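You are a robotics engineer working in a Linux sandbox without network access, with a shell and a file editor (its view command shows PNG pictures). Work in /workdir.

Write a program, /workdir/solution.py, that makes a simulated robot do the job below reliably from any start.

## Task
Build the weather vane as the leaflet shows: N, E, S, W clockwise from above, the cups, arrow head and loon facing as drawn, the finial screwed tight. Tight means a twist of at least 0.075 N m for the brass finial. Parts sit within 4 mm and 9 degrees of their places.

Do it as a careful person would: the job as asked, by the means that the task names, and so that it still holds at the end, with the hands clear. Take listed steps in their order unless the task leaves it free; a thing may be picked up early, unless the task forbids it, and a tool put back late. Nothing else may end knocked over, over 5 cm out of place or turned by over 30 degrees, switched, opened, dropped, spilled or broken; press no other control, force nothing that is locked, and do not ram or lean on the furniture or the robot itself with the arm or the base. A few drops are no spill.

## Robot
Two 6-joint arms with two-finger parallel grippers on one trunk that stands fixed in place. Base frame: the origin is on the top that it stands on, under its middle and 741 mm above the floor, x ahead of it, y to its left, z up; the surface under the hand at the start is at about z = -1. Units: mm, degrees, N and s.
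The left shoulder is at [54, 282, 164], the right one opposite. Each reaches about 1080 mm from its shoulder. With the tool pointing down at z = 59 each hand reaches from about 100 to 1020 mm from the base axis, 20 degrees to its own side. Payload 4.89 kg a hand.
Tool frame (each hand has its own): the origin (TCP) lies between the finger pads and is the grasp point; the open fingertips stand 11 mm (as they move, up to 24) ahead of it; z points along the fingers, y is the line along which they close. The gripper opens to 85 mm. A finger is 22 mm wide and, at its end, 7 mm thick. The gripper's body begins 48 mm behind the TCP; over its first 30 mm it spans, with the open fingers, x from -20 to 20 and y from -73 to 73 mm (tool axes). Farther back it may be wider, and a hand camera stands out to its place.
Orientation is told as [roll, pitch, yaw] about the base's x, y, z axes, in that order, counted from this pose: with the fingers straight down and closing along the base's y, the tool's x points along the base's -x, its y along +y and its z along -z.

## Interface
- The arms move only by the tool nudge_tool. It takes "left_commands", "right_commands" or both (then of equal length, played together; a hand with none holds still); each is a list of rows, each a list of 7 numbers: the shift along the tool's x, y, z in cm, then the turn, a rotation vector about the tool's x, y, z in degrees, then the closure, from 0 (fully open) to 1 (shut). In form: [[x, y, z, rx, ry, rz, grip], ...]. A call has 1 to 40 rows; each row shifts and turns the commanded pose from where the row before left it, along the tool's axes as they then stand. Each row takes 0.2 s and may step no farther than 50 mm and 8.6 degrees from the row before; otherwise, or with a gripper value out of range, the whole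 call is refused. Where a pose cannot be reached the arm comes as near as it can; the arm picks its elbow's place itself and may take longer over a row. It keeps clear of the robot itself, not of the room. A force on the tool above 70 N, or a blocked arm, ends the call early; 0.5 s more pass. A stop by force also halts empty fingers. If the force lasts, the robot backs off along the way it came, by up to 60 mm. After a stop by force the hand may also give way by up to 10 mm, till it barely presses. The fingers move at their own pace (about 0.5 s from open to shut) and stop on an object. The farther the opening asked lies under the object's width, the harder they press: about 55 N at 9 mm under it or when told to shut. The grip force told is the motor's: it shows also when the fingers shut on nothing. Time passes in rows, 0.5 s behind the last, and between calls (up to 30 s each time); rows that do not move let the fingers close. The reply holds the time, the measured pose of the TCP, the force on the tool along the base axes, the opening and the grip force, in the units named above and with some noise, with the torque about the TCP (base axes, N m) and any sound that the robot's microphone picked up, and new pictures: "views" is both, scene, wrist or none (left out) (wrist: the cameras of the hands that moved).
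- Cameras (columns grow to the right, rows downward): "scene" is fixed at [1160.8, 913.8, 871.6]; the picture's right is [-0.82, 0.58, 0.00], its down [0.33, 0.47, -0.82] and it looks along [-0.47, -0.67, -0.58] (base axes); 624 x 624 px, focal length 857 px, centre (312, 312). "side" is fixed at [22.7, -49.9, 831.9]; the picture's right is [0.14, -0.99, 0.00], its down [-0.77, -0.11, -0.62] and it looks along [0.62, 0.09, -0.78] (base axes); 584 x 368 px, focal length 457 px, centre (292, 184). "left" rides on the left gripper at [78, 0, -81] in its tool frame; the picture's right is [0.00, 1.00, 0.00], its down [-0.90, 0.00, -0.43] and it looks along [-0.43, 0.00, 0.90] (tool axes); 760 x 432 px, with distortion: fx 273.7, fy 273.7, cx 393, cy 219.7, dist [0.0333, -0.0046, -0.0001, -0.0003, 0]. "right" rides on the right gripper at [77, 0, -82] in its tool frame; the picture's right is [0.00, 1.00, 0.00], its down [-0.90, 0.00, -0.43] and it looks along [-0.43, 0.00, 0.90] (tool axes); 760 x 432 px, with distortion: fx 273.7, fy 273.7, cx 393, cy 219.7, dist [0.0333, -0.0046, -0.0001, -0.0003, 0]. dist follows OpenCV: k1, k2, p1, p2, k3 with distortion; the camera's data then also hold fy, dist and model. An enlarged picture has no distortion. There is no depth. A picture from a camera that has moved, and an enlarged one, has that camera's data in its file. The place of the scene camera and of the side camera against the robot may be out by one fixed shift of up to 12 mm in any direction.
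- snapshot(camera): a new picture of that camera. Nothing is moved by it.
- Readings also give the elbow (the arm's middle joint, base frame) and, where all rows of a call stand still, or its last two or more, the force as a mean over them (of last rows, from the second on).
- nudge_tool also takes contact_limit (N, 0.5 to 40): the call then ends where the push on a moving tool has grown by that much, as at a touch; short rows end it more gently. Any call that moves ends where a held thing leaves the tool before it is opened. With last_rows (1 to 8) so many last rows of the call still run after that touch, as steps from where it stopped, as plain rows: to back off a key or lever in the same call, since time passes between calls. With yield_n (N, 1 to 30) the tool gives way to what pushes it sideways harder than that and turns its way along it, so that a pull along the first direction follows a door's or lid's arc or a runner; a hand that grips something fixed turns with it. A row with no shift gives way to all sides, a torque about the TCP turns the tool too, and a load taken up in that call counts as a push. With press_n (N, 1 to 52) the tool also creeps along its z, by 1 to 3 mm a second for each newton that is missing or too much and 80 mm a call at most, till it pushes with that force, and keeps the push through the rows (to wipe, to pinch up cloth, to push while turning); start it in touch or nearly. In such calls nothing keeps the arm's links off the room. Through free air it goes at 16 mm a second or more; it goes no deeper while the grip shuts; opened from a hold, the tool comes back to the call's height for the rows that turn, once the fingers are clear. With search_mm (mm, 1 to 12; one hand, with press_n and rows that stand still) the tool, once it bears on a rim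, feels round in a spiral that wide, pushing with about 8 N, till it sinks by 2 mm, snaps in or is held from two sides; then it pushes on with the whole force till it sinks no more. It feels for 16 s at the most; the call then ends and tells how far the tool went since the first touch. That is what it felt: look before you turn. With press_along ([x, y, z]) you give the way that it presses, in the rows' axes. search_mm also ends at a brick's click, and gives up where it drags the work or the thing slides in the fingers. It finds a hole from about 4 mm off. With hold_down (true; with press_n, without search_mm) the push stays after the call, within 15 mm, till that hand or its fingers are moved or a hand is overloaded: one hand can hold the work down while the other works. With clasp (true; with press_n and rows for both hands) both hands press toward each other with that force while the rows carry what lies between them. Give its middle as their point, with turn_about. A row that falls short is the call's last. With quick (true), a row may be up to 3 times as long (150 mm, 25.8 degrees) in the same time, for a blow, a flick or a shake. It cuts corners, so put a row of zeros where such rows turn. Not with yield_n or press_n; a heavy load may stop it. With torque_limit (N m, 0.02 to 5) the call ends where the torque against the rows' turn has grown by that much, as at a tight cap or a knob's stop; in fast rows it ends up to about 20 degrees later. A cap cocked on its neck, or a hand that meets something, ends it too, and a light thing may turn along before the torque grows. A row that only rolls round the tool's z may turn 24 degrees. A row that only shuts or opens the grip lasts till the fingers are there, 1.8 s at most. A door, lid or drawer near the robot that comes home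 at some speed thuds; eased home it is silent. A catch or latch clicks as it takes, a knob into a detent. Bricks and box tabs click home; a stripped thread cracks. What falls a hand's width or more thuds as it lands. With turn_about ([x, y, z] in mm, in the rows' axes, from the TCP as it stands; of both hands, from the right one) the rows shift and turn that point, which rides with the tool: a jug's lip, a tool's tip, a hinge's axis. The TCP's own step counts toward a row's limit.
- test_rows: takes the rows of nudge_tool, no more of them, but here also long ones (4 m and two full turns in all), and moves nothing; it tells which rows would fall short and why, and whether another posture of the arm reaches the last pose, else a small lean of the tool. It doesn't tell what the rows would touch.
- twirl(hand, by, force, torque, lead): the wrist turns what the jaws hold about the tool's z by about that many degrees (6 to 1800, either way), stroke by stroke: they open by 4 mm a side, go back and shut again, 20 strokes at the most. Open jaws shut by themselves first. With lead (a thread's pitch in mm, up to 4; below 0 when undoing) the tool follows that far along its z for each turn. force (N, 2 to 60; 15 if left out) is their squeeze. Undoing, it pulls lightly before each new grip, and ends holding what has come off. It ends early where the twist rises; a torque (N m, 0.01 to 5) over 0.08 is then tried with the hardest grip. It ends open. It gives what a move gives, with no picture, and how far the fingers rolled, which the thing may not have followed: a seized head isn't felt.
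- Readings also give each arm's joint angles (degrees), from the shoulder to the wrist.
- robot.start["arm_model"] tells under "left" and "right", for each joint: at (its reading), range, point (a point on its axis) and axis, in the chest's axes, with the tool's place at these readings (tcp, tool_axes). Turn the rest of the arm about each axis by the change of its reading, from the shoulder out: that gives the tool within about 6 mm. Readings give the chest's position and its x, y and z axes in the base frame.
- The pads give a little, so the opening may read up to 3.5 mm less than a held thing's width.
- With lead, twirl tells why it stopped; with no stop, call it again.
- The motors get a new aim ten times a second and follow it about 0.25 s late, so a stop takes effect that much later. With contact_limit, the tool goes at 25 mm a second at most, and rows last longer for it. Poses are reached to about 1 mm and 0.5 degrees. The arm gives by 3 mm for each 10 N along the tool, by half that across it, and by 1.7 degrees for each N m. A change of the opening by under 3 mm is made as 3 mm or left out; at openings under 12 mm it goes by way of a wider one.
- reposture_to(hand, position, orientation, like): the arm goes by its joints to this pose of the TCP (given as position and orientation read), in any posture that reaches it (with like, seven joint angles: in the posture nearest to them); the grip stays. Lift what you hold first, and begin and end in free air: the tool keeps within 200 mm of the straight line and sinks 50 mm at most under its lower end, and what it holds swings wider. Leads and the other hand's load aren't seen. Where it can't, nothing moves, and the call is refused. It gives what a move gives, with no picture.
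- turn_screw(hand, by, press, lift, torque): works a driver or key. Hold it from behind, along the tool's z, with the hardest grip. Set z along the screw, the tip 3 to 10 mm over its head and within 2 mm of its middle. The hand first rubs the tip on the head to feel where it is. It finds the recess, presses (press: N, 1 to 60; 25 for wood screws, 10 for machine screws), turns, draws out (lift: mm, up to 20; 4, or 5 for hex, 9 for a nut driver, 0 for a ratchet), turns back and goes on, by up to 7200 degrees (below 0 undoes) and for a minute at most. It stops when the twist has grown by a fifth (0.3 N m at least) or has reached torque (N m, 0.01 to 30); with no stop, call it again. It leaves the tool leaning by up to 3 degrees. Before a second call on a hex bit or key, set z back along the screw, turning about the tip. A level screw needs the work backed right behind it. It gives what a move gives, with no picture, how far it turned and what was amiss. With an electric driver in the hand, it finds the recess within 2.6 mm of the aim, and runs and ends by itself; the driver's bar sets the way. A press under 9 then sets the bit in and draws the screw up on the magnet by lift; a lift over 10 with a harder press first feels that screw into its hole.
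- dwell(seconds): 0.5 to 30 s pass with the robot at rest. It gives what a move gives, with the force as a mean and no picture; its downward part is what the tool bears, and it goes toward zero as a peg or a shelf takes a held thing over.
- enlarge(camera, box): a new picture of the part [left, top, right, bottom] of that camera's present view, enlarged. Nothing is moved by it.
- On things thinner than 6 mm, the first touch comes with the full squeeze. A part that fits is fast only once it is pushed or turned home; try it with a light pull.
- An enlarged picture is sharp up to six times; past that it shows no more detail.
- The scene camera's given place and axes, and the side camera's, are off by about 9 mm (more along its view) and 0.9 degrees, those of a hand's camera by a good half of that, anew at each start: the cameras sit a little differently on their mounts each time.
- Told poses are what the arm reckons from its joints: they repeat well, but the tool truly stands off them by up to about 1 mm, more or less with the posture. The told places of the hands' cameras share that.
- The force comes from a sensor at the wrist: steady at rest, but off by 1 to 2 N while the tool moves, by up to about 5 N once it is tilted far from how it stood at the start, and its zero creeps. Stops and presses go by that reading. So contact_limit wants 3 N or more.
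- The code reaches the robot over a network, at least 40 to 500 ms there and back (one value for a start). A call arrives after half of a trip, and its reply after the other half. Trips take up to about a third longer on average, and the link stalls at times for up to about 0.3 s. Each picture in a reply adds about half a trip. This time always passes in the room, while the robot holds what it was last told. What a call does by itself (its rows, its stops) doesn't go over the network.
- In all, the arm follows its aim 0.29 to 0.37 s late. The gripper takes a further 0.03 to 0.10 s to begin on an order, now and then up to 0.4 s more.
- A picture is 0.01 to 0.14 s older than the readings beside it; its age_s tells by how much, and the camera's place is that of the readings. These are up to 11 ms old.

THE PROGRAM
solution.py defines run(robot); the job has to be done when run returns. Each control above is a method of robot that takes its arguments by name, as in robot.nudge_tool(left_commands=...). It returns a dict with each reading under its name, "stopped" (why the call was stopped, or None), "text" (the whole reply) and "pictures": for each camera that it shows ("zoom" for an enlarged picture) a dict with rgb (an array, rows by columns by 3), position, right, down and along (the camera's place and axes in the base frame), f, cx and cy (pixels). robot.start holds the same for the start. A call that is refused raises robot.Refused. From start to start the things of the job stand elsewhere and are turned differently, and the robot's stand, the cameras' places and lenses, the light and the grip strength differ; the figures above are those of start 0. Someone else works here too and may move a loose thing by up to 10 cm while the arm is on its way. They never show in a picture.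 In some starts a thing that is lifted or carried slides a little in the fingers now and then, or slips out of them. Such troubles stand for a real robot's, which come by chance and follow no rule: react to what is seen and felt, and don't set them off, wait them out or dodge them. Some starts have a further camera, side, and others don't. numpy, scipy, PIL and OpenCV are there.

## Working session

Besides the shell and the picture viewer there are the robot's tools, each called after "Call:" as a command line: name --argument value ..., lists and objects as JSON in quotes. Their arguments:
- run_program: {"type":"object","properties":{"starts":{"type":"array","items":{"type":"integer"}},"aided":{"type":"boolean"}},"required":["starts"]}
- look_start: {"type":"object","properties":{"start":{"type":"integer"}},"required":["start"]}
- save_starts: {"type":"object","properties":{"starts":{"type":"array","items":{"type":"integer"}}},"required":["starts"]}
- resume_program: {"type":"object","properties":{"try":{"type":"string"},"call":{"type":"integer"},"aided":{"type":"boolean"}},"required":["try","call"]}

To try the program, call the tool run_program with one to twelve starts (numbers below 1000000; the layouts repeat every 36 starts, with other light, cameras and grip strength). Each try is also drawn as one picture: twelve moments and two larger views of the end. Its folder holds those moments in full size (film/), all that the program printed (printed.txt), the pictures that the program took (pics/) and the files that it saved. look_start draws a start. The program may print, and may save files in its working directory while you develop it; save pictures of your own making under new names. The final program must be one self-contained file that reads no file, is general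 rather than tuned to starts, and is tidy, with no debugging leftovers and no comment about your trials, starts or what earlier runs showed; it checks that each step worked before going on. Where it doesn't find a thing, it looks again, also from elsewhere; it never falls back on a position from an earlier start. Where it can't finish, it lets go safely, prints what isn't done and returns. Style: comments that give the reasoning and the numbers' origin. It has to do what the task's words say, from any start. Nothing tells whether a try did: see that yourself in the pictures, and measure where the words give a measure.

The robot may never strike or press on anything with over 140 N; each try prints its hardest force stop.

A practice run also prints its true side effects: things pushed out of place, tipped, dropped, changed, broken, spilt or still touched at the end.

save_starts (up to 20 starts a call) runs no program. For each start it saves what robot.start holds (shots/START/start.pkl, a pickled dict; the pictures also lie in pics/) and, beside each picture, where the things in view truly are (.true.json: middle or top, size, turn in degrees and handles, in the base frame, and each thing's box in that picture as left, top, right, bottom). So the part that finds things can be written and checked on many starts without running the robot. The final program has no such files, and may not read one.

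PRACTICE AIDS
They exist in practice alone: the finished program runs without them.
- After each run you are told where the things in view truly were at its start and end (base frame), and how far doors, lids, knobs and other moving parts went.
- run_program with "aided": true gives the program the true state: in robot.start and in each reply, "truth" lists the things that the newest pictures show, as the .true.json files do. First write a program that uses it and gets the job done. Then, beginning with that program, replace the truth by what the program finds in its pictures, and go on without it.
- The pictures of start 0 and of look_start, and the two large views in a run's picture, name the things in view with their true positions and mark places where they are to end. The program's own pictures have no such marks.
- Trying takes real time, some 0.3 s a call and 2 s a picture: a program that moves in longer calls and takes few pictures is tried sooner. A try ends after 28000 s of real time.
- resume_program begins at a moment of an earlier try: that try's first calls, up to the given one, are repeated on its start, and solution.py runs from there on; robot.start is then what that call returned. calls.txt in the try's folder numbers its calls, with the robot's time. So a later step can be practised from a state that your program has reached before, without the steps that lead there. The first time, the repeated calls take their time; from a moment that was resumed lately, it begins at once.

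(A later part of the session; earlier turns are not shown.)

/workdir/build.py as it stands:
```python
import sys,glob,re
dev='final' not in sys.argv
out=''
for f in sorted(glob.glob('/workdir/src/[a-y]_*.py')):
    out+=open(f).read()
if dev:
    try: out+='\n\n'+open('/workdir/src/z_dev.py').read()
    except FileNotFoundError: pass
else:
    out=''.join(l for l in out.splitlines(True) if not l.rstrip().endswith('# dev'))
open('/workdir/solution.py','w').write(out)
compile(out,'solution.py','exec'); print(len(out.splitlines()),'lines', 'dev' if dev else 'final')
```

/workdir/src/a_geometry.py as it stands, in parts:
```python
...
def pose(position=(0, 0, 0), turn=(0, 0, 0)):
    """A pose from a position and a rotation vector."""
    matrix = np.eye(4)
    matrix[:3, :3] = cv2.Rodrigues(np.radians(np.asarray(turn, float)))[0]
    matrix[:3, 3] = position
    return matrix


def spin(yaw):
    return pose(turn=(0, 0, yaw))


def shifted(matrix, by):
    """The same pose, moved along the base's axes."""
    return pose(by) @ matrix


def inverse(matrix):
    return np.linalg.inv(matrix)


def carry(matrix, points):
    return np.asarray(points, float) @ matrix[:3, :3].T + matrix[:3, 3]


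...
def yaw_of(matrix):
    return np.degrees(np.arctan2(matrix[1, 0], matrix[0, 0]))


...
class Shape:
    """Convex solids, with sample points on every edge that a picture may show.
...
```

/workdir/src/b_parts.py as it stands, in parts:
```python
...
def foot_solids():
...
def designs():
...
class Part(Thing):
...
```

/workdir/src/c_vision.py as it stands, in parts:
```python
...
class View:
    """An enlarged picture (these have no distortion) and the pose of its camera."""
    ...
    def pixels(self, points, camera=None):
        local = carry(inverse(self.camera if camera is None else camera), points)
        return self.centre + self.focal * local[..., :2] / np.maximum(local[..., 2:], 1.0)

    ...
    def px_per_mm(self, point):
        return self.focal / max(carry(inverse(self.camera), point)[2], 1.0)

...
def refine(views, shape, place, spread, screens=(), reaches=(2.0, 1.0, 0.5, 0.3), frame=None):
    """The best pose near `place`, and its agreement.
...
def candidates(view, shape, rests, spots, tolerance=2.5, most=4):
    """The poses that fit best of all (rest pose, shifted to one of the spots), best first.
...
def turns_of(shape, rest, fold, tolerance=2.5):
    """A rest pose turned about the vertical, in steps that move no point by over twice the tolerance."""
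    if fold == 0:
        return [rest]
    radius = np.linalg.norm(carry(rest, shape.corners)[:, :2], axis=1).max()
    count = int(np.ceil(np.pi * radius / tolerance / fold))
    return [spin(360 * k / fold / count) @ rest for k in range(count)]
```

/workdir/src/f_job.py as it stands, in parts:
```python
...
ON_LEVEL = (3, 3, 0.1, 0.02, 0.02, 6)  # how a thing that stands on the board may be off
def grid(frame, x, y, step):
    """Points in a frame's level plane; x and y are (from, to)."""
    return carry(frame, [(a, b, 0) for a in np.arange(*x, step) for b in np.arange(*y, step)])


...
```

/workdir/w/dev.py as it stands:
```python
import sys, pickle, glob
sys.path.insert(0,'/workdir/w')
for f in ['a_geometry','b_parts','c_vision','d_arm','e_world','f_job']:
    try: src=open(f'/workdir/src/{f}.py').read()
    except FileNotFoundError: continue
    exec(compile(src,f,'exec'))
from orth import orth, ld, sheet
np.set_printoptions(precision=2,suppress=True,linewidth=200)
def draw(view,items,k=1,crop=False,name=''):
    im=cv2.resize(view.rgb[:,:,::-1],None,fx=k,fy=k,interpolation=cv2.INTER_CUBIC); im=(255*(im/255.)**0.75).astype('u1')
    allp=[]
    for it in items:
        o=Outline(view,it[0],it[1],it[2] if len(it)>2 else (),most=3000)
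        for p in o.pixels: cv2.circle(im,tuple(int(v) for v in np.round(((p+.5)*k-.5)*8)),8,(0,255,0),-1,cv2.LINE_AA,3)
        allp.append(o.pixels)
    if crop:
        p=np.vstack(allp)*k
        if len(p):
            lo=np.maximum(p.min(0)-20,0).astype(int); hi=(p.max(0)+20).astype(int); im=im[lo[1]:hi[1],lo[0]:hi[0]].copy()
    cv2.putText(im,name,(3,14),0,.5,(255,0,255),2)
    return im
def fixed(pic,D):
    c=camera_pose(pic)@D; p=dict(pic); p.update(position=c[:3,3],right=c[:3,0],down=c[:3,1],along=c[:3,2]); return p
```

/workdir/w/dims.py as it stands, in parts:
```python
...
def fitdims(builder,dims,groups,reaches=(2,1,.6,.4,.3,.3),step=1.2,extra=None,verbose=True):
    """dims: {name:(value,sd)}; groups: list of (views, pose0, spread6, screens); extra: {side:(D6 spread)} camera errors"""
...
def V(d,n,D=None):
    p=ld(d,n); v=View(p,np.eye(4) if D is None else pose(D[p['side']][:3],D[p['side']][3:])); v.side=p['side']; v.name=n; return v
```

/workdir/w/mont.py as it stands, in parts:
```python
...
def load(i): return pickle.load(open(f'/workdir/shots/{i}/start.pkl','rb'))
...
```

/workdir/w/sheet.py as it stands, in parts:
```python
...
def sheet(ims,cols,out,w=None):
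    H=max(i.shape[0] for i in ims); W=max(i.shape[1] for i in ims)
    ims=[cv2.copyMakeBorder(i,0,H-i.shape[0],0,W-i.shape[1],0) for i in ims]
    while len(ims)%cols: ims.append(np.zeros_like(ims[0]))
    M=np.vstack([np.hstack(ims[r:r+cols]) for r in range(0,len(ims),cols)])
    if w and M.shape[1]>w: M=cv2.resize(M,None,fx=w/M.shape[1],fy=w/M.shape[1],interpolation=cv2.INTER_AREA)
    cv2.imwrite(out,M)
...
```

Call:
run_program --starts '[7,0,12,21,32,6]'

```text
start 7: the program ran to its end; ended at 97 s after 38 calls; force stops 0; side effects: vane leaflet is still touched; picture: runs/009_start7/film.png
truly, at the start (base frame, mm): weather vane foot middle [476.0, 139.0, 119.0], turned 101.0 degrees; copper rain skirt middle [671.0, -109.0, 16.0], turned 101.0 degrees; large copper ball middle [654.0, -23.0, 25.0], turned 101.0 degrees; compass cross middle [474.0, -58.0, 13.0], turned 146.0 degrees; mast sleeve middle [596.0, -104.0, 31.0], turned 101.0 degrees; cup rotor middle [398.0, 330.0, 17.0], turned 101.0 degrees; small copper ball middle [505.0, 341.0, 19.0], turned 101.0 degrees; brass thrust ring middle [489.0, 426.0, 18.0], turned 101.0 degrees; vane bar middle [627.0, 168.0, 17.0], turned 101.0 degrees; north letter middle [546.0, -226.0, 34.0], turned 101.0 degrees; east letter middle [698.0, -197.0, 34.0], turned 101.0 degrees; south letter middle [622.0, -212.0, 34.0], turned 101.0 degrees; west letter middle [470.0, -241.0, 34.0], turned 101.0 degrees; wind cup middle [331.0, 494.0, 34.0], turned 101.0 degrees; wind cup middle [402.0, 508.0, 34.0], turned 101.0 degrees; wind cup middle [473.0, 522.0, 34.0], turned 101.0 degrees
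truly, at the end (base frame, mm): weather vane foot middle [476.0, 139.0, 119.0], turned 101.0 degrees; copper rain skirt middle [671.0, -109.0, 16.0], turned 101.0 degrees; large copper ball middle [654.0, -23.0, 25.0], turned 101.0 degrees; compass cross middle [474.0, -58.0, 13.0], turned 146.0 degrees; mast sleeve middle [596.0, -104.0, 31.0], turned 101.0 degrees; cup rotor middle [398.0, 330.0, 17.0], turned 101.0 degrees; small copper ball middle [505.0, 341.0, 19.0], turned 101.0 degrees; brass thrust ring middle [489.0, 426.0, 18.0], turned 101.0 degrees; vane bar middle [627.0, 168.0, 17.0], turned 101.0 degrees; north letter middle [546.0, -226.0, 34.0], turned 101.0 degrees; east letter middle [698.0, -197.0, 34.0], turned 101.0 degrees; south letter middle [622.0, -212.0, 34.0], turned 101.0 degrees; west letter middle [470.0, -241.0, 34.0], turned 101.0 degrees; wind cup middle [331.0, 494.0, 34.0], turned 101.0 degrees; wind cup middle [402.0, 508.0, 34.0], turned 101.0 degrees; wind cup middle [473.0, 522.0, 34.0], turned 101.0 degrees
cal 0.94 cal 0.92 cal 0.9 cal 0.9 cal 0.93 cal 0.94 cal 0.9 cal 0.87 cal 0.94 cal 0.96 [ 4.75742e+02  1.38875e+02  8.21100e+00  1.00894e+02  9.59000e-01
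  1.73700e+00 -3.62900e+00 -3.39500e+00  2.66000e-01  2.38000e-01
 -5.10000e-02 -7.03800e+00  2.04000e-01 -3.85000e+00  1.34000e-01
 -1.69000e-01  1.87000e-01]

start 0: the program ran to its end; ended at 87 s after 38 calls; force stops 0; side effects: none; picture: runs/009_start0/film.png
truly, at the start (base frame, mm): weather vane foot middle [504.0, 61.0, 118.0], turned 93.0 degrees; copper rain skirt middle [660.0, -205.0, 17.0], turned 93.0 degrees; large copper ball middle [656.0, -120.0, 26.0], turned 93.0 degrees; compass cross middle [476.0, -129.0, 15.0], turned 138.0 degrees; mast sleeve middle [589.0, -190.0, 32.0], turned 93.0 degrees; cup rotor middle [454.0, 257.0, 18.0], turned 93.0 degrees; small copper ball middle [560.0, 253.0, 20.0], turned 93.0 degrees; brass thrust ring middle [555.0, 338.0, 19.0], turned 93.0 degrees; vane bar middle [655.0, 69.0, 18.0], turned 93.0 degrees; north letter middle [524.0, -302.0, 34.0], turned 93.0 degrees; east letter middle [675.0, -294.0, 34.0], turned 93.0 degrees; south letter middle [599.0, -298.0, 34.0], turned 93.0 degrees; west letter middle [448.0, -306.0, 34.0], turned 93.0 degrees; wind cup middle [411.0, 425.0, 34.0], turned 93.0 degrees; wind cup middle [481.0, 429.0, 34.0], turned 93.0 degrees; wind cup middle [552.0, 433.0, 34.0], turned 93.0 degrees
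truly, at the end (base frame, mm): weather vane foot middle [504.0, 61.0, 118.0], turned 93.0 degrees; copper rain skirt middle [660.0, -205.0, 17.0], turned 93.0 degrees; large copper ball middle [656.0, -120.0, 26.0], turned 93.0 degrees; compass cross middle [476.0, -129.0, 15.0], turned 138.0 degrees; mast sleeve middle [589.0, -190.0, 32.0], turned 93.0 degrees; cup rotor middle [454.0, 257.0, 18.0], turned 93.0 degrees; small copper ball middle [560.0, 253.0, 20.0], turned 93.0 degrees; brass thrust ring middle [555.0, 338.0, 19.0], turned 93.0 degrees; vane bar middle [655.0, 69.0, 18.0], turned 93.0 degrees; north letter middle [524.0, -302.0, 34.0], turned 93.0 degrees; east letter middle [675.0, -294.0, 34.0], turned 93.0 degrees; south letter middle [599.0, -298.0, 34.0], turned 93.0 degrees; west letter middle [448.0, -306.0, 34.0], turned 93.0 degrees; wind cup middle [411.0, 425.0, 34.0], turned 93.0 degrees; wind cup middle [481.0, 429.0, 34.0], turned 93.0 degrees; wind cup middle [552.0, 433.0, 34.0], turned 93.0 degrees
cal 0.94 cal 0.8 cal 0.76 cal 0.84 cal 0.92 cal 0.94 cal 0.9 cal 0.87 cal 0.94 cal 0.93 [ 5.04148e+02  6.11030e+01  8.84700e+00  9.31930e+01  9.39000e-01
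  4.15400e+00 -1.70900e+00  8.36600e+00 -9.60000e-02 -3.72000e-01
 -8.76000e-01  5.22000e-01  7.09900e+00  3.97200e+00 -1.56000e-01
 -2.70000e-02  4.11000e-01]

start 12: the program ran to its end; ended at 82 s after 38 calls; force stops 0; side effects: none; picture: runs/009_start12/film.png
truly, at the start (base frame, mm): weather vane foot middle [479.0, 124.0, 119.0], turned 102.0 degrees; copper rain skirt middle [682.0, -122.0, 15.0], turned 102.0 degrees; large copper ball middle [663.0, -36.0, 24.0], turned 102.0 degrees; compass cross middle [482.0, -76.0, 12.0], turned 147.0 degrees; mast sleeve middle [606.0, -119.0, 29.0], turned 102.0 degrees; cup rotor middle [396.0, 316.0, 16.0], turned 102.0 degrees; small copper ball middle [505.0, 329.0, 18.0], turned 102.0 degrees; brass thrust ring middle [486.0, 415.0, 17.0], turned 102.0 degrees; vane bar middle [632.0, 157.0, 16.0], turned 102.0 degrees; north letter middle [558.0, -244.0, 32.0], turned 102.0 degrees; east letter middle [711.0, -211.0, 32.0], turned 102.0 degrees; south letter middle [635.0, -228.0, 32.0], turned 102.0 degrees; west letter middle [482.0, -261.0, 32.0], turned 102.0 degrees; wind cup middle [324.0, 481.0, 32.0], turned 102.0 degrees; wind cup middle [396.0, 496.0, 32.0], turned 102.0 degrees; wind cup middle [468.0, 511.0, 32.0], turned 102.0 degrees
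truly, at the end (base frame, mm): weather vane foot middle [479.0, 124.0, 119.0], turned 102.0 degrees; copper rain skirt middle [682.0, -122.0, 15.0], turned 102.0 degrees; large copper ball middle [663.0, -36.0, 24.0], turned 102.0 degrees; compass cross middle [482.0, -76.0, 12.0], turned 147.0 degrees; mast sleeve middle [606.0, -119.0, 29.0], turned 102.0 degrees; cup rotor middle [396.0, 316.0, 16.0], turned 102.0 degrees; small copper ball middle [505.0, 329.0, 18.0], turned 102.0 degrees; brass thrust ring middle [486.0, 415.0, 17.0], turned 102.0 degrees; vane bar middle [632.0, 157.0, 16.0], turned 102.0 degrees; north letter middle [558.0, -244.0, 32.0], turned 102.0 degrees; east letter middle [711.0, -211.0, 32.0], turned 102.0 degrees; south letter middle [635.0, -228.0, 32.0], turned 102.0 degrees; west letter middle [482.0, -261.0, 32.0], turned 102.0 degrees; wind cup middle [324.0, 481.0, 32.0], turned 102.0 degrees; wind cup middle [396.0, 496.0, 32.0], turned 102.0 degrees; wind cup middle [468.0, 511.0, 32.0], turned 102.0 degrees
cal 0.96 cal 0.93 cal 0.9 cal 0.92 cal 0.95 cal 0.95 cal 0.9 cal 0.87 cal 0.91 cal 0.94 [ 4.78823e+02  1.23730e+02  6.42700e+00  1.02207e+02  9.71000e-01
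 -4.70800e+00 -3.40100e+00  8.60500e+00 -3.91000e-01  5.26000e-01
 -3.69000e-01  3.91800e+00 -2.45000e+00 -7.20800e+00 -2.14000e-01
 -7.27000e-01 -2.77000e-01]

start 21: the program ran to its end; ended at 98 s after 38 calls; force stops 0; side effects: none; picture: runs/009_start21/film.png
truly, at the start (base frame, mm): weather vane foot middle [482.0, -44.0, 119.0], turned 79.0 degrees; copper rain skirt middle [568.0, -344.0, 17.0], turned 79.0 degrees; large copper ball middle [585.0, -260.0, 25.0], turned 79.0 degrees; compass cross middle [407.0, -224.0, 14.0], turned 124.0 degrees; mast sleeve middle [502.0, -311.0, 31.0], turned 79.0 degrees; cup rotor middle [483.0, 162.0, 17.0], turned 79.0 degrees; small copper ball middle [586.0, 131.0, 19.0], turned 79.0 degrees; brass thrust ring middle [603.0, 216.0, 18.0], turned 79.0 degrees; vane bar middle [633.0, -74.0, 17.0], turned 79.0 degrees; north letter middle [409.0, -405.0, 34.0], turned 79.0 degrees; east letter middle [560.0, -436.0, 34.0], turned 79.0 degrees; south letter middle [485.0, -420.0, 34.0], turned 79.0 degrees; west letter middle [334.0, -390.0, 34.0], turned 79.0 degrees; wind cup middle [483.0, 338.0, 34.0], turned 79.0 degrees; wind cup middle [554.0, 323.0, 34.0], turned 79.0 degrees; wind cup middle [624.0, 309.0, 34.0], turned 79.0 degrees
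truly, at the end (base frame, mm): weather vane foot middle [482.0, -44.0, 119.0], turned 79.0 degrees; copper rain skirt middle [568.0, -344.0, 17.0], turned 79.0 degrees; large copper ball middle [585.0, -260.0, 25.0], turned 79.0 degrees; compass cross middle [407.0, -224.0, 14.0], turned 124.0 degrees; mast sleeve middle [502.0, -311.0, 31.0], turned 79.0 degrees; cup rotor middle [483.0, 162.0, 17.0], turned 79.0 degrees; small copper ball middle [586.0, 131.0, 19.0], turned 79.0 degrees; brass thrust ring middle [603.0, 216.0, 18.0], turned 79.0 degrees; vane bar middle [633.0, -74.0, 17.0], turned 79.0 degrees; north letter middle [409.0, -405.0, 34.0], turned 79.0 degrees; east letter middle [560.0, -436.0, 34.0], turned 79.0 degrees; south letter middle [485.0, -420.0, 34.0], turned 79.0 degrees; west letter middle [334.0, -390.0, 34.0], turned 79.0 degrees; wind cup middle [483.0, 338.0, 34.0], turned 79.0 degrees; wind cup middle [554.0, 323.0, 34.0], turned 79.0 degrees; wind cup middle [624.0, 309.0, 34.0], turned 79.0 degrees
cal 0.88 cal 0.89 cal 0.86 cal 0.84 cal 0.9 cal 0.91 cal 0.84 cal 0.87 cal 0.9 cal 0.89 [ 4.8139e+02 -4.3429e+01  8.8320e+00  7.8513e+01  9.5100e-01 -4.5580e+00
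  1.0000e-02  1.9440e+00  1.4500e-01 -1.4400e-01  2.9600e-01 -1.2000e-01
 -2.0260e+00  2.2860e+00  3.1000e-02 -1.7900e-01 -1.1100e-01]

start 32: the program ran to its end; ended at 97 s after 38 calls; force stops 0; side effects: none; picture: runs/009_start32/film.png
truly, at the start (base frame, mm): weather vane foot middle [505.0, 27.0, 113.0], turned 86.0 degrees; copper rain skirt middle [626.0, -249.0, 15.0], turned 86.0 degrees; large copper ball middle [632.0, -166.0, 23.0], turned 86.0 degrees; compass cross middle [456.0, -155.0, 12.0], turned 131.0 degrees; mast sleeve middle [558.0, -226.0, 29.0], turned 86.0 degrees; cup rotor middle [479.0, 223.0, 16.0], turned 86.0 degrees; small copper ball middle [581.0, 208.0, 18.0], turned 86.0 degrees; brass thrust ring middle [586.0, 291.0, 17.0], turned 86.0 degrees; vane bar middle [653.0, 18.0, 16.0], turned 86.0 degrees; north letter middle [482.0, -328.0, 32.0], turned 86.0 degrees; east letter middle [630.0, -337.0, 32.0], turned 86.0 degrees; south letter middle [556.0, -333.0, 32.0], turned 86.0 degrees; west letter middle [409.0, -323.0, 32.0], turned 86.0 degrees; wind cup middle [456.0, 392.0, 32.0], turned 86.0 degrees; wind cup middle [525.0, 387.0, 32.0], turned 86.0 degrees; wind cup middle [595.0, 383.0, 32.0], turned 86.0 degrees
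truly, at the end (base frame, mm): weather vane foot middle [505.0, 27.0, 113.0], turned 86.0 degrees; copper rain skirt middle [626.0, -249.0, 15.0], turned 86.0 degrees; large copper ball middle [632.0, -166.0, 23.0], turned 86.0 degrees; compass cross middle [456.0, -155.0, 12.0], turned 131.0 degrees; mast sleeve middle [558.0, -226.0, 29.0], turned 86.0 degrees; cup rotor middle [479.0, 223.0, 16.0], turned 86.0 degrees; small copper ball middle [581.0, 208.0, 18.0], turned 86.0 degrees; brass thrust ring middle [586.0, 291.0, 17.0], turned 86.0 degrees; vane bar middle [653.0, 18.0, 16.0], turned 86.0 degrees; north letter middle [482.0, -328.0, 32.0], turned 86.0 degrees; east letter middle [630.0, -337.0, 32.0], turned 86.0 degrees; south letter middle [556.0, -333.0, 32.0], turned 86.0 degrees; west letter middle [409.0, -323.0, 32.0], turned 86.0 degrees; wind cup middle [456.0, 392.0, 32.0], turned 86.0 degrees; wind cup middle [525.0, 387.0, 32.0], turned 86.0 degrees; wind cup middle [595.0, 383.0, 32.0], turned 86.0 degrees
cal 0.95 cal 0.93 cal 0.91 cal 0.9 cal 0.93 cal 0.93 cal 0.88 cal 0.88 cal 0.94 cal 0.98 [ 5.04232e+02  2.74000e+01  8.06000e+00  8.63420e+01  9.16000e-01
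  3.67000e-01 -4.75800e+00  9.80000e+00 -3.15000e-01  2.30000e-02
 -5.80000e-01 -6.43200e+00  4.67400e+00 -3.75400e+00 -1.18000e-01
  1.22000e-01  3.50000e-01]

start 6: the program ran to its end; ended at 91 s after 38 calls; force stops 0; side effects: none; picture: runs/009_start6/film.png
truly, at the start (base frame, mm): weather vane foot middle [488.0, 114.0, 125.0], turned 98.0 degrees; copper rain skirt middle [678.0, -151.0, 19.0], turned 98.0 degrees; large copper ball middle [665.0, -62.0, 28.0], turned 98.0 degrees; compass cross middle [478.0, -89.0, 16.0], turned 143.0 degrees; mast sleeve middle [601.0, -142.0, 34.0], turned 98.0 degrees; cup rotor middle [417.0, 315.0, 20.0], turned 98.0 degrees; small copper ball middle [529.0, 322.0, 22.0], turned 98.0 degrees; brass thrust ring middle [516.0, 410.0, 21.0], turned 98.0 degrees; vane bar middle [646.0, 137.0, 20.0], turned 98.0 degrees; north letter middle [544.0, -266.0, 37.0], turned 98.0 degrees; east letter middle [702.0, -243.0, 37.0], turned 98.0 degrees; south letter middle [623.0, -254.0, 37.0], turned 98.0 degrees; west letter middle [465.0, -277.0, 37.0], turned 98.0 degrees; wind cup middle [356.0, 488.0, 37.0], turned 98.0 degrees; wind cup middle [430.0, 499.0, 37.0], turned 98.0 degrees; wind cup middle [504.0, 509.0, 37.0], turned 98.0 degrees
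truly, at the end (base frame, mm): weather vane foot middle [488.0, 114.0, 125.0], turned 98.0 degrees; copper rain skirt middle [678.0, -151.0, 19.0], turned 98.0 degrees; large copper ball middle [665.0, -62.0, 28.0], turned 98.0 degrees; compass cross middle [478.0, -89.0, 16.0], turned 143.0 degrees; mast sleeve middle [601.0, -142.0, 34.0], turned 98.0 degrees; cup rotor middle [417.0, 315.0, 20.0], turned 98.0 degrees; small copper ball middle [529.0, 322.0, 22.0], turned 98.0 degrees; brass thrust ring middle [516.0, 410.0, 21.0], turned 98.0 degrees; vane bar middle [646.0, 137.0, 20.0], turned 98.0 degrees; north letter middle [544.0, -266.0, 37.0], turned 98.0 degrees; east letter middle [702.0, -243.0, 37.0], turned 98.0 degrees; south letter middle [623.0, -254.0, 37.0], turned 98.0 degrees; west letter middle [465.0, -277.0, 37.0], turned 98.0 degrees; wind cup middle [356.0, 488.0, 37.0], turned 98.0 degrees; wind cup middle [430.0, 499.0, 37.0], turned 98.0 degrees; wind cup middle [504.0, 509.0, 37.0], turned 98.0 degrees
cal 0.92 cal 0.92 cal 0.89 cal 0.87 cal 0.91 cal 0.94 cal 0.88 cal 0.89 cal 0.91 cal 0.9 [ 4.88490e+02  1.14141e+02  9.49500e+00  9.81360e+01  9.94000e-01
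  3.16100e+00 -3.39600e+00 -5.07300e+00 -1.71000e-01 -3.25000e-01
 -3.79000e-01  1.25500e+00 -4.97500e+00 -7.48000e-01  2.61000e-01
 -4.16000e-01 -2.54000e-01]
```

```bash
cd /workdir/w && cat > lf2.py <<'EOF'
from dims import *
def mk(d):
    v=View.__new__(View); v.__dict__.update(d); return v
def card(w,h,lean,t=3):
    a=np.radians(lean); 
    return [np.array([(x,l*np.sin(a)+d,l*np.cos(a)) for x in(-w/2,w/2) for l in (0,h) for d in (0,t)])],[]
if __name__=='__main__':
  ims=[]
  for i in [7,0,12,21,32,6]:
    vs,F,s=pickle.load(open(f'../runs/009_start{i}/leaf.pkl','rb')); vs=[mk(v) for v in vs]
    sh=Shape(*card(420*s/.96,300*s/.96,30),step=6); F=F.copy(); F[2,3]=0
    best=[]
    for sc,p in candidates(vs[0],sh,[spin(yaw_of(F)+d) for d in range(-21,22,2)],grid(F,(-260,260),(150,300),6),8,4):
        p,a=refine(vs,sh,p,(15,15,2,3,.1,3),reaches=(15,10,6,4)); best.append((a,p))
    a,p=max(best,key=lambda x:x[0])
    print(i,s,a)
    sh,P,_=fitdims(card,dict(w=(420*s/.96,10),h=(300*s/.96,10),lean=(30,3)),[(vs,p,[10,10,2,.01,.01,2],())],reaches=(12,8,6,4,3,2,1),step=6)
    print('  ',carry(P[0],sh.corners)[[2,6,0,4]].round().tolist())
    if i in(7,12,32): ims+=[draw(v,[(sh,P[0])],1,False,str(i)) for v in vs[:3]]
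  sheet(ims,3,'o.png',1900)
EOF
python3 lf2.py
```

```text
7 0.9588469790294147 0.4927580678381638
w=415.35(1.58)  h=299.62(10.00)  lean=32.19(0.65)
   pose [295.35  16.35   1.  ] [-0.84  0.87 99.03] [0.68, 0.5, 0.36, 0.48] 
   [[170.0, -209.0, 259.0], [105.0, 201.0, 251.0], [328.0, -189.0, 5.0], [263.0, 221.0, -3.0]]
0 0.9386469065877958 0.8016247409849186
w=414.44(1.47)  h=293.33(10.00)  lean=29.80(0.47)
   pose [295.38 110.75   4.63] [-0.37  0.45 96.21] [0.8, 0.65, 0.96, 0.82] 
   [[173.0, -109.0, 261.0], [128.0, 303.0, 258.0], [318.0, -95.0, 6.0], [273.0, 317.0, 3.0]]
12 0.9705146605859035 0.774707499251453
w=423.57(1.19)  h=303.29(10.00)  lean=30.11(0.49)
   pose [291.   121.44   0.27] [-0.38  0.36 91.19] [0.67, 0.62, 0.94, 0.87] 
   [[143.0, -91.0, 264.0], [134.0, 332.0, 261.0], [295.0, -90.0, 2.0], [287.0, 333.0, -1.0]]
21 0.9508135848703589 0.7764362671631843
w=418.08(0.88)  h=297.12(10.00)  lean=30.13(0.36)
   pose [331.33 114.81   5.64] [ 0.81 -0.62 79.32] [0.65, 0.82, 0.77, 0.86] 
   [[146.0, -67.0, 260.0], [224.0, 344.0, 266.0], [293.0, -91.0, 2.0], [370.0, 320.0, 9.0]]
32 0.9157257349472745 0.7526957508305463
w=401.61(1.23)  h=286.16(10.00)  lean=29.99(0.56)
   pose [302.36 138.55   4.07] [-0.38  0.4  91.39] [0.78, 0.6, 0.94, 0.7] 
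   [[164.0, -64.0, 254.0], [155.0, 338.0, 250.0], [307.0, -62.0, 6.0], [297.0, 339.0, 2.0]]
6 0.9940431961401163 0.7943480495899601
w=427.41(1.17)  h=310.64(10.00)  lean=30.44(0.44)
   pose [300.95 122.87   0.74] [-0.58  0.62 96.06] [0.77, 0.69, 0.92, 0.84] 
   [[167.0, -103.0, 271.0], [122.0, 322.0, 266.0], [324.0, -90.0, 4.0], [278.0, 335.0, -2.0]]
```

View /workdir/w/o.png

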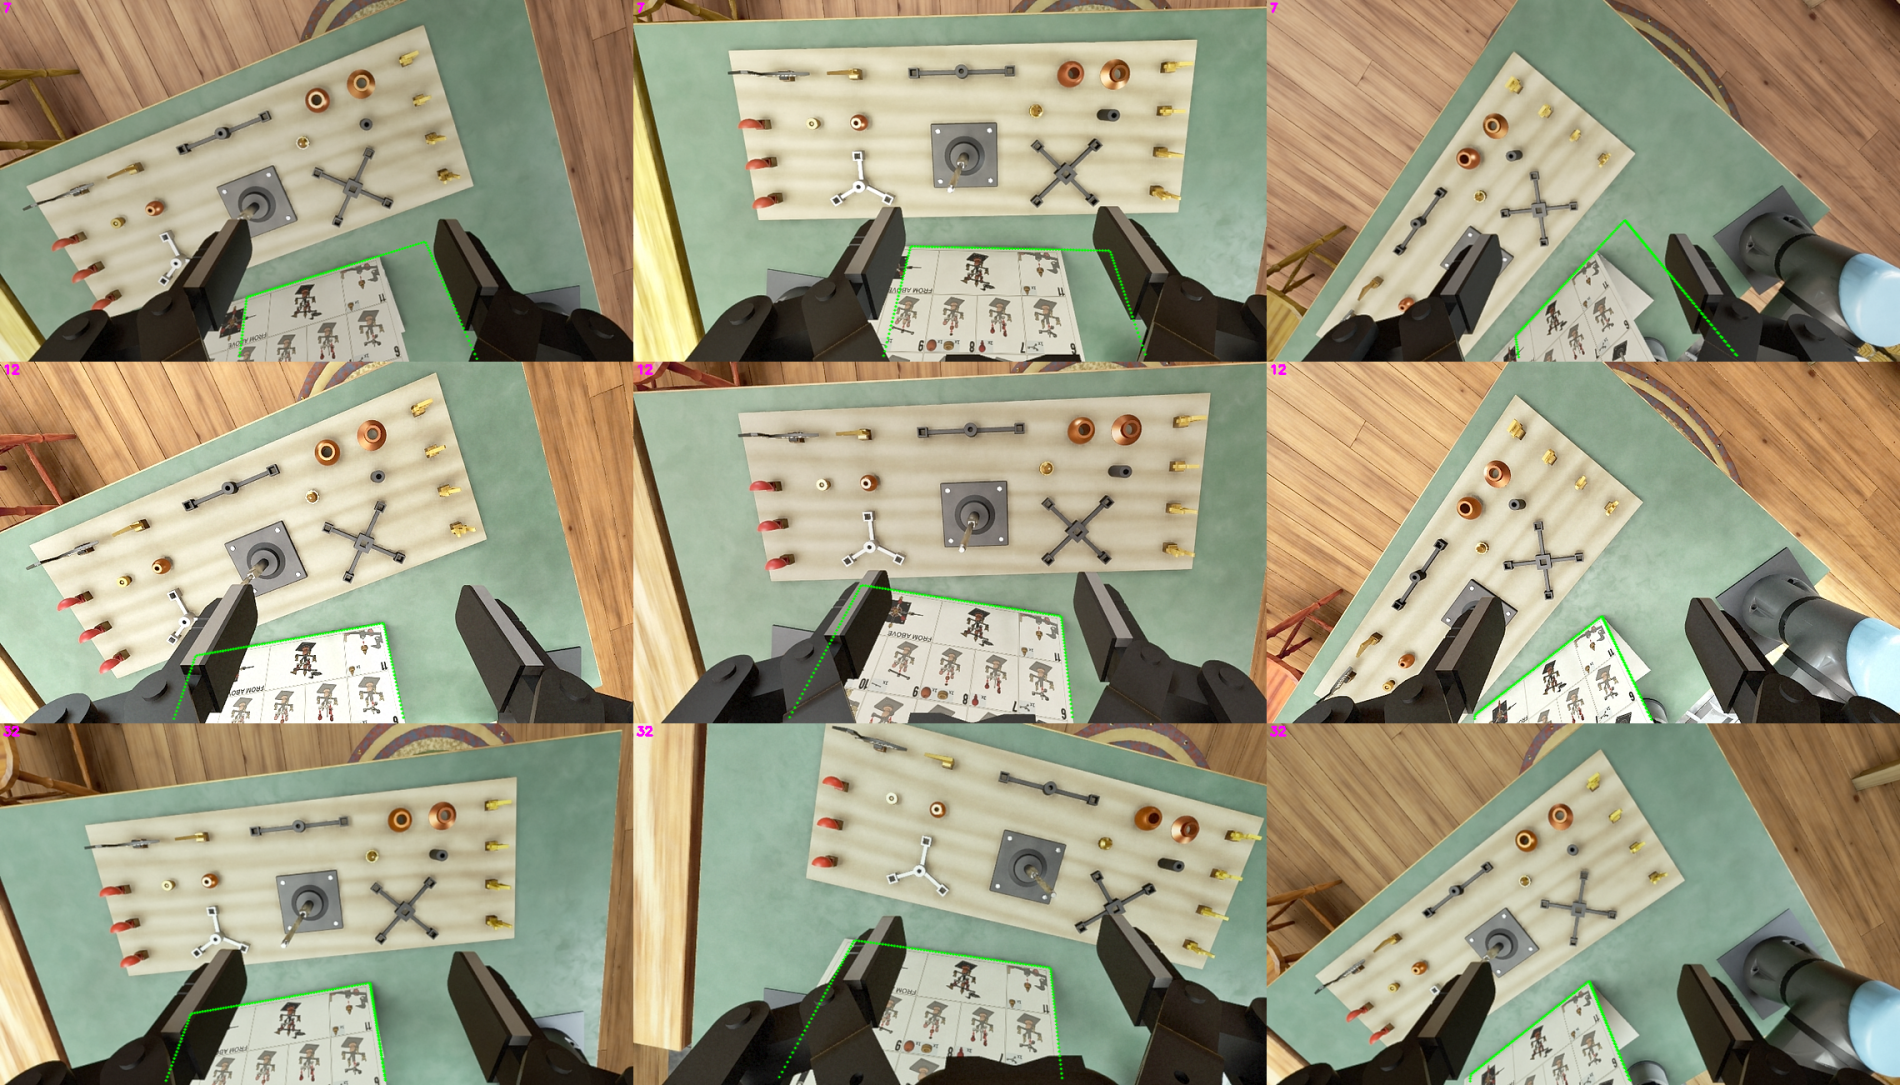

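```bash
cd /workdir/w
cat > sv.py <<'EOF'
from lf2 import *
from tab import truth
import time
for i in [int(a) for a in sys.argv[1:]]:
    vs,F,s=pickle.load(open(f'../runs/008_start{i}/survey.pkl','rb')); vs=[(mk(v),sp) for v,sp in vs]
    s+=0.006; F=shifted(F,[0,0,-1]); vs=[(v,sp-[0,0,1]) for v,sp in vs]
    t=time.time(); seen=set()
    for d in designs():
        if d.name in seen: continue
        seen.add(d.name)
        p=Part(d,s); rests=turns_of(p.shape,p.laid_out,p.fold)
        c=[(sc,pl,v) for v,sp in vs for sc,pl in candidates(v,p.shape,rests,sp,most=3)]
        c.sort(key=lambda x:-x[0]); out=[]
        for sc,pl,v in c[:7]:
            scr=[(p.stand.shape,pl@inverse(p.laid_out))] if p.stand else []
            q,a=refine([v],p.shape,pl,ON_LEVEL,scr,reaches=(3,2,1,.6))
            L=inverse(F)@q; out.append('%.2f/%.2f(%d,%d,%d)'%(sc,a,L[0,3],L[1,3],yaw_of(L)))
        print(d.name.ljust(10),' '.join(out))
    print(time.time()-t)
sheet([v.rgb[:,:,::-1] for v,_ in vs],2,'o.png',1500)
EOF
python3 sv.py 18 21
```

```text
skirt      0.79/0.92(-279,-144,-89) 0.54/0.59(-188,-159,-89) 0.46/0.53(314,-169,-89) 0.45/0.60(0,-8,-88) 0.42/0.46(329,-169,-89) 0.40/0.42(300,-169,-89) 0.39/0.47(-368,-172,-89)
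large ball 0.75/0.91(-192,-145,-98) 0.69/0.84(-279,-130,-88) 0.45/0.42(328,-154,-89) 0.43/0.50(2,0,-90) 0.43/0.44(301,-146,-89) 0.41/0.44(373,-66,-89) 0.40/0.50(-370,-158,-90)
cross      0.70/0.82(-192,37,-45) 0.48/0.52(8,-153,-89) 0.44/0.50(-9,-153,-89) 0.37/0.41(-202,27,-45) 0.36/0.47(-199,45,-45) 0.35/0.34(-3,-204,-90) 0.34/0.35(240,-174,-89)
N          0.65/0.73(-370,76,179) 0.65/0.82(-370,0,0) 0.63/0.65(232,76,21) 0.60/0.65(-2,-139,-85) 0.59/0.60(-135,90,44) 0.59/0.56(348,-160,98) 0.57/0.60(-241,90,131)
E          0.63/0.75(-370,0,178) 0.63/0.59(-371,78,7) 0.63/0.78(-370,-154,0) 0.62/0.64(231,76,25) 0.62/0.63(-134,90,38) 0.61/0.67(-1,-144,-89) 0.59/0.60(311,-150,2)
S          0.62/0.59(236,80,32) 0.62/0.57(-367,79,-179) 0.62/0.72(-369,0,-179) 0.61/0.61(-134,91,37) 0.61/0.49(348,-163,96) 0.59/0.57(-6,-144,-85) 0.58/0.61(102,171,-11)
W          0.65/0.80(-370,76,0) 0.61/0.50(-131,95,47) 0.59/0.54(-4,-145,-92) 0.57/0.62(149,84,-30) 0.57/0.53(237,79,24) 0.55/0.60(-1,-128,-89) 0.55/0.60(250,84,19)
sleeve     0.81/0.96(-259,-72,-95) 0.65/0.69(0,-10,-88) 0.60/0.74(208,61,-89) 0.57/0.61(374,7,-89) 0.55/0.65(-196,-139,-90) 0.53/0.56(375,-64,-89) 0.52/0.62(-278,-125,-89)
rotor      0.78/0.89(201,53,-90) 0.40/0.47(-205,52,16) 0.39/0.44(-179,24,-44) 0.39/0.45(-206,24,-15) 0.36/0.38(28,-152,-1) 0.35/0.32(302,-160,-36) 0.35/0.30(340,-183,-73)
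cup        0.72/0.89(374,-66,-2) 0.69/0.86(374,5,-2) 0.67/0.86(374,77,-2) 0.62/0.52(345,-164,-92) 0.61/0.56(-51,55,91) 0.60/0.71(246,86,32) 0.59/0.63(99,177,10)
small ball 0.81/0.92(191,-67,-94) 0.63/0.79(-279,-145,-84) 0.63/0.68(378,-3,-90) 0.60/0.70(378,-80,-89) 0.60/0.57(312,-154,-89) 0.58/0.65(-196,-156,-89) 0.58/0.62(378,72,-89)
ring       0.79/0.93(278,-66,-89) 0.76/0.84(-186,-162,-94) 0.76/0.87(199,50,-89) 0.75/0.84(-256,-94,-90) 0.75/0.86(-279,-148,-83) 0.71/0.73(294,-168,-89) 0.69/0.77(-246,-14,-89)
bar        0.71/0.85(0,-153,0) 0.53/0.60(-186,43,44) 0.52/0.61(-199,31,44) 0.49/0.46(261,-186,5) 0.47/0.51(-138,-19,-51) 0.46/0.51(-17,-153,0) 0.46/0.52(16,-153,0)
loon       0.74/0.90(317,-153,0) 0.62/0.74(-2,-104,88) 0.59/0.43(-58,20,87) 0.58/0.59(-6,-77,-91) 0.57/0.43(57,20,95) 0.57/0.40(57,7,95) 0.57/0.61(-3,-119,88)
arrow      0.73/0.76(249,84,-152) 0.72/0.87(192,-153,0) 0.67/0.64(-131,-7,122) 0.65/0.65(164,81,-22) 0.64/0.73(149,84,-29) 0.64/0.61(323,-160,-166) 0.64/0.70(-2,-143,88)
finial     0.80/0.87(-134,-81,-89) 0.67/0.76(-247,-14,-89) 0.66/0.84(199,50,-89) 0.66/0.82(278,-68,-89) 0.65/0.82(-247,93,-89) 0.63/0.62(202,0,-89) 0.62/0.67(186,-70,-89)
20.0926456451416
skirt      0.76/0.94(-277,-142,-78) 0.58/0.65(-186,-157,-78) 0.54/0.66(0,-8,-78) 0.46/0.54(313,-168,-78) 0.44/0.44(327,-171,-78) 0.43/0.50(376,-79,-80) 0.37/0.45(-370,-170,-79)
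large ball 0.78/0.94(-191,-143,-85) 0.74/0.85(-278,-129,-84) 0.48/0.44(0,0,-78) 0.45/0.43(327,-154,-79) 0.44/0.43(300,-145,-79) 0.43/0.45(374,-66,-78) 0.42/0.50(-367,-156,-75)
cross      0.71/0.88(-191,38,-44) 0.46/0.47(5,-153,0) 0.42/0.48(-9,-152,0) 0.40/0.41(-202,28,-44) 0.38/0.49(-183,30,-44) 0.33/0.32(239,-172,4) 0.32/0.36(13,-168,9)
N          0.66/0.79(-369,0,0) 0.64/0.60(243,80,-147) 0.60/0.64(-368,76,179) 0.60/0.33(344,-160,89) 0.60/0.59(-135,90,-130) 0.60/0.52(204,30,89) 0.57/0.56(-242,93,-50)
E          0.63/0.77(-368,-152,0) 0.63/0.58(246,86,-149) 0.61/0.66(-368,-76,-179) 0.61/0.52(-369,79,-169) 0.60/0.44(146,86,143) 0.60/0.69(-368,0,-179) 0.59/0.54(0,-143,-88)
S          0.65/0.62(247,86,-150) 0.64/0.76(-368,-76,0) 0.63/0.50(146,85,-34) 0.62/0.50(-365,76,-177) 0.62/0.44(345,-163,86) 0.61/0.57(-242,93,-49) 0.59/0.63(-366,0,-174)
W          0.62/0.74(-368,76,0) 0.62/0.57(249,84,17) 0.60/0.55(-242,93,-50) 0.58/0.46(147,85,-35) 0.57/0.56(-130,96,55) 0.57/0.54(-1,-140,92) 0.54/0.47(204,3,91)
sleeve     0.80/0.98(-258,-71,-84) 0.64/0.71(0,-10,-78) 0.61/0.64(-195,-133,-78) 0.61/0.73(207,61,-78) 0.58/0.60(372,6,-78) 0.56/0.67(279,-46,-85) 0.56/0.61(372,76,-78)
rotor      0.81/0.91(201,52,29) 0.41/0.47(-203,54,18) 0.38/0.41(-201,22,-22) 0.37/0.41(-179,19,-39) 0.36/0.39(29,-149,-4) 0.35/0.30(346,-186,-67) 0.35/0.34(-136,-18,12)
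cup        0.77/0.91(372,76,-1) 0.76/0.92(372,-67,0) 0.70/0.86(372,4,-1) 0.64/0.65(247,82,-161) 0.60/0.60(-132,93,55) 0.59/0.57(343,-163,-91) 0.59/0.60(-247,97,-49)
small ball 0.81/0.94(191,-66,-84) 0.63/0.81(-277,-143,-84) 0.62/0.71(377,-80,-78) 0.61/0.66(377,-4,-79) 0.61/0.53(311,-153,-78) 0.59/0.45(-132,-80,-78) 0.58/0.66(-188,-152,-78)
ring       0.78/0.82(-254,-93,-78) 0.77/0.96(277,-66,-78) 0.76/0.75(-248,-9,-78) 0.74/0.87(199,50,-78) 0.74/0.81(-185,-160,-82) 0.73/0.86(-277,-146,-72) 0.70/0.70(-132,-78,-78)
bar        0.79/0.88(0,-153,0) 0.58/0.66(-198,31,44) 0.55/0.61(-185,45,44) 0.49/0.50(-17,-152,0) 0.49/0.52(17,-152,0) 0.47/0.55(-198,46,-44) 0.46/0.51(259,-188,0)
loon       0.73/0.93(315,-152,0) 0.61/0.76(238,178,0) 0.60/0.65(-8,177,179) 0.60/0.62(267,178,179) 0.59/0.73(159,177,0) 0.58/0.60(-23,177,0) 0.56/0.65(11,177,0)
arrow      0.73/0.76(248,83,-152) 0.73/0.90(191,-151,0) 0.70/0.68(-33,178,0) 0.66/0.66(-131,-8,127) 0.66/0.67(147,85,-31) 0.64/0.67(162,81,-24) 0.64/0.71(-195,53,40)
finial     0.77/0.93(-133,-81,-78) 0.74/0.80(-246,-13,-78) 0.71/0.84(199,50,-78) 0.67/0.83(277,-68,-78) 0.67/0.84(-247,93,-78) 0.64/0.71(153,82,-78) 0.64/0.67(202,-2,-78)
21.03186559677124
```

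View /workdir/w/o.png

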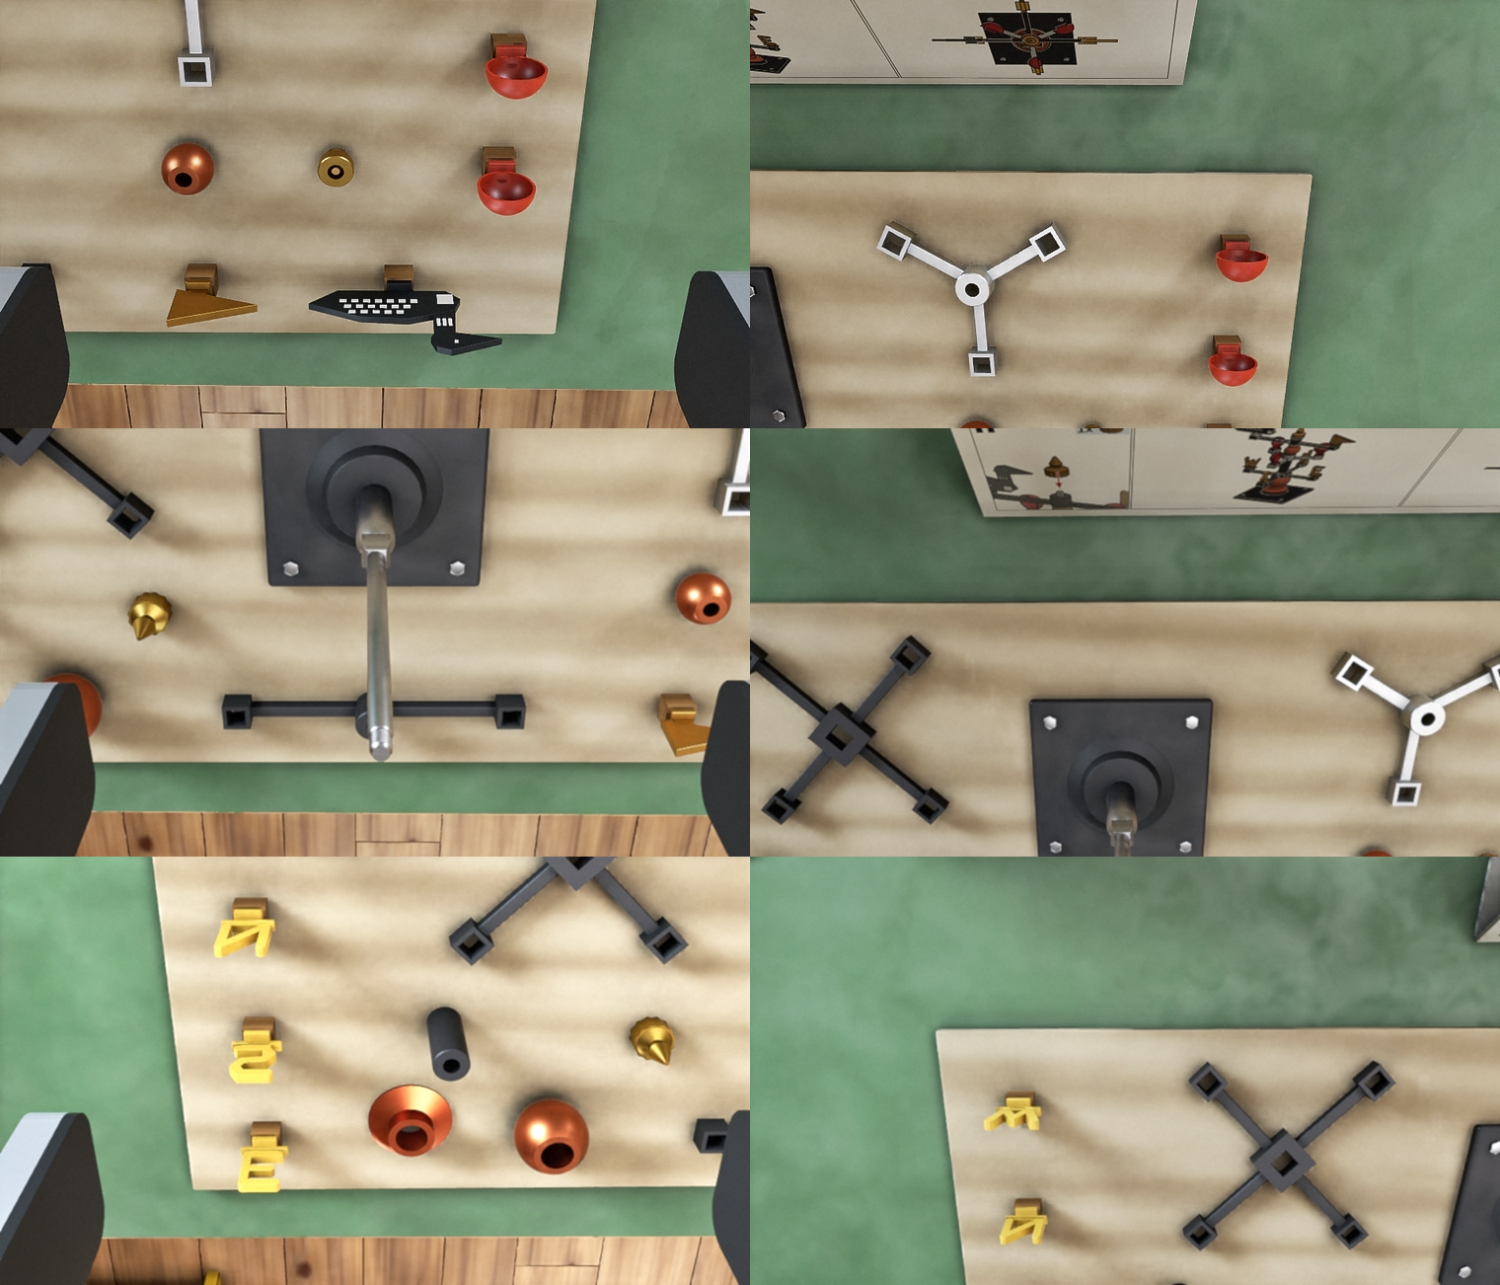

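```bash
cd /workdir/w && cat > m9.py <<'EOF'
from dims import *
D=pickle.load(open('D18.pkl','rb'))
sh=Shape(foot_solids(),scale=.961,step=3); P=pose([501.6,61,5.2],[0,0,89.75])
I=[]
for a,b in [('006_start18','mast_low'),('007_start18','rcal2'),('005_start18','top_foot'),('006_start18','mast_all')]:
    v=V(a,b,D); im=draw(v,[(sh,P)],2.4,False,b); raw=draw(v,[],2.4,False,b) if 0 else None
    c=v.pixels(carry(P,[0,0,25]))*2.4; r=int(85*v.px_per_mm(P[:3,3])*2.4)
    x0,y0=max(int(c[0]-r),0),max(int(c[1]-r*.75),0)
    I.append(cv2.resize(im[y0:y0+int(1.5*r),x0:x0+2*r],None,fx=950/2/r,fy=950/2/r))
sheet(I,2,'o.png',1900)
EOF
python3 m9.py
```

```text
(no output)
```

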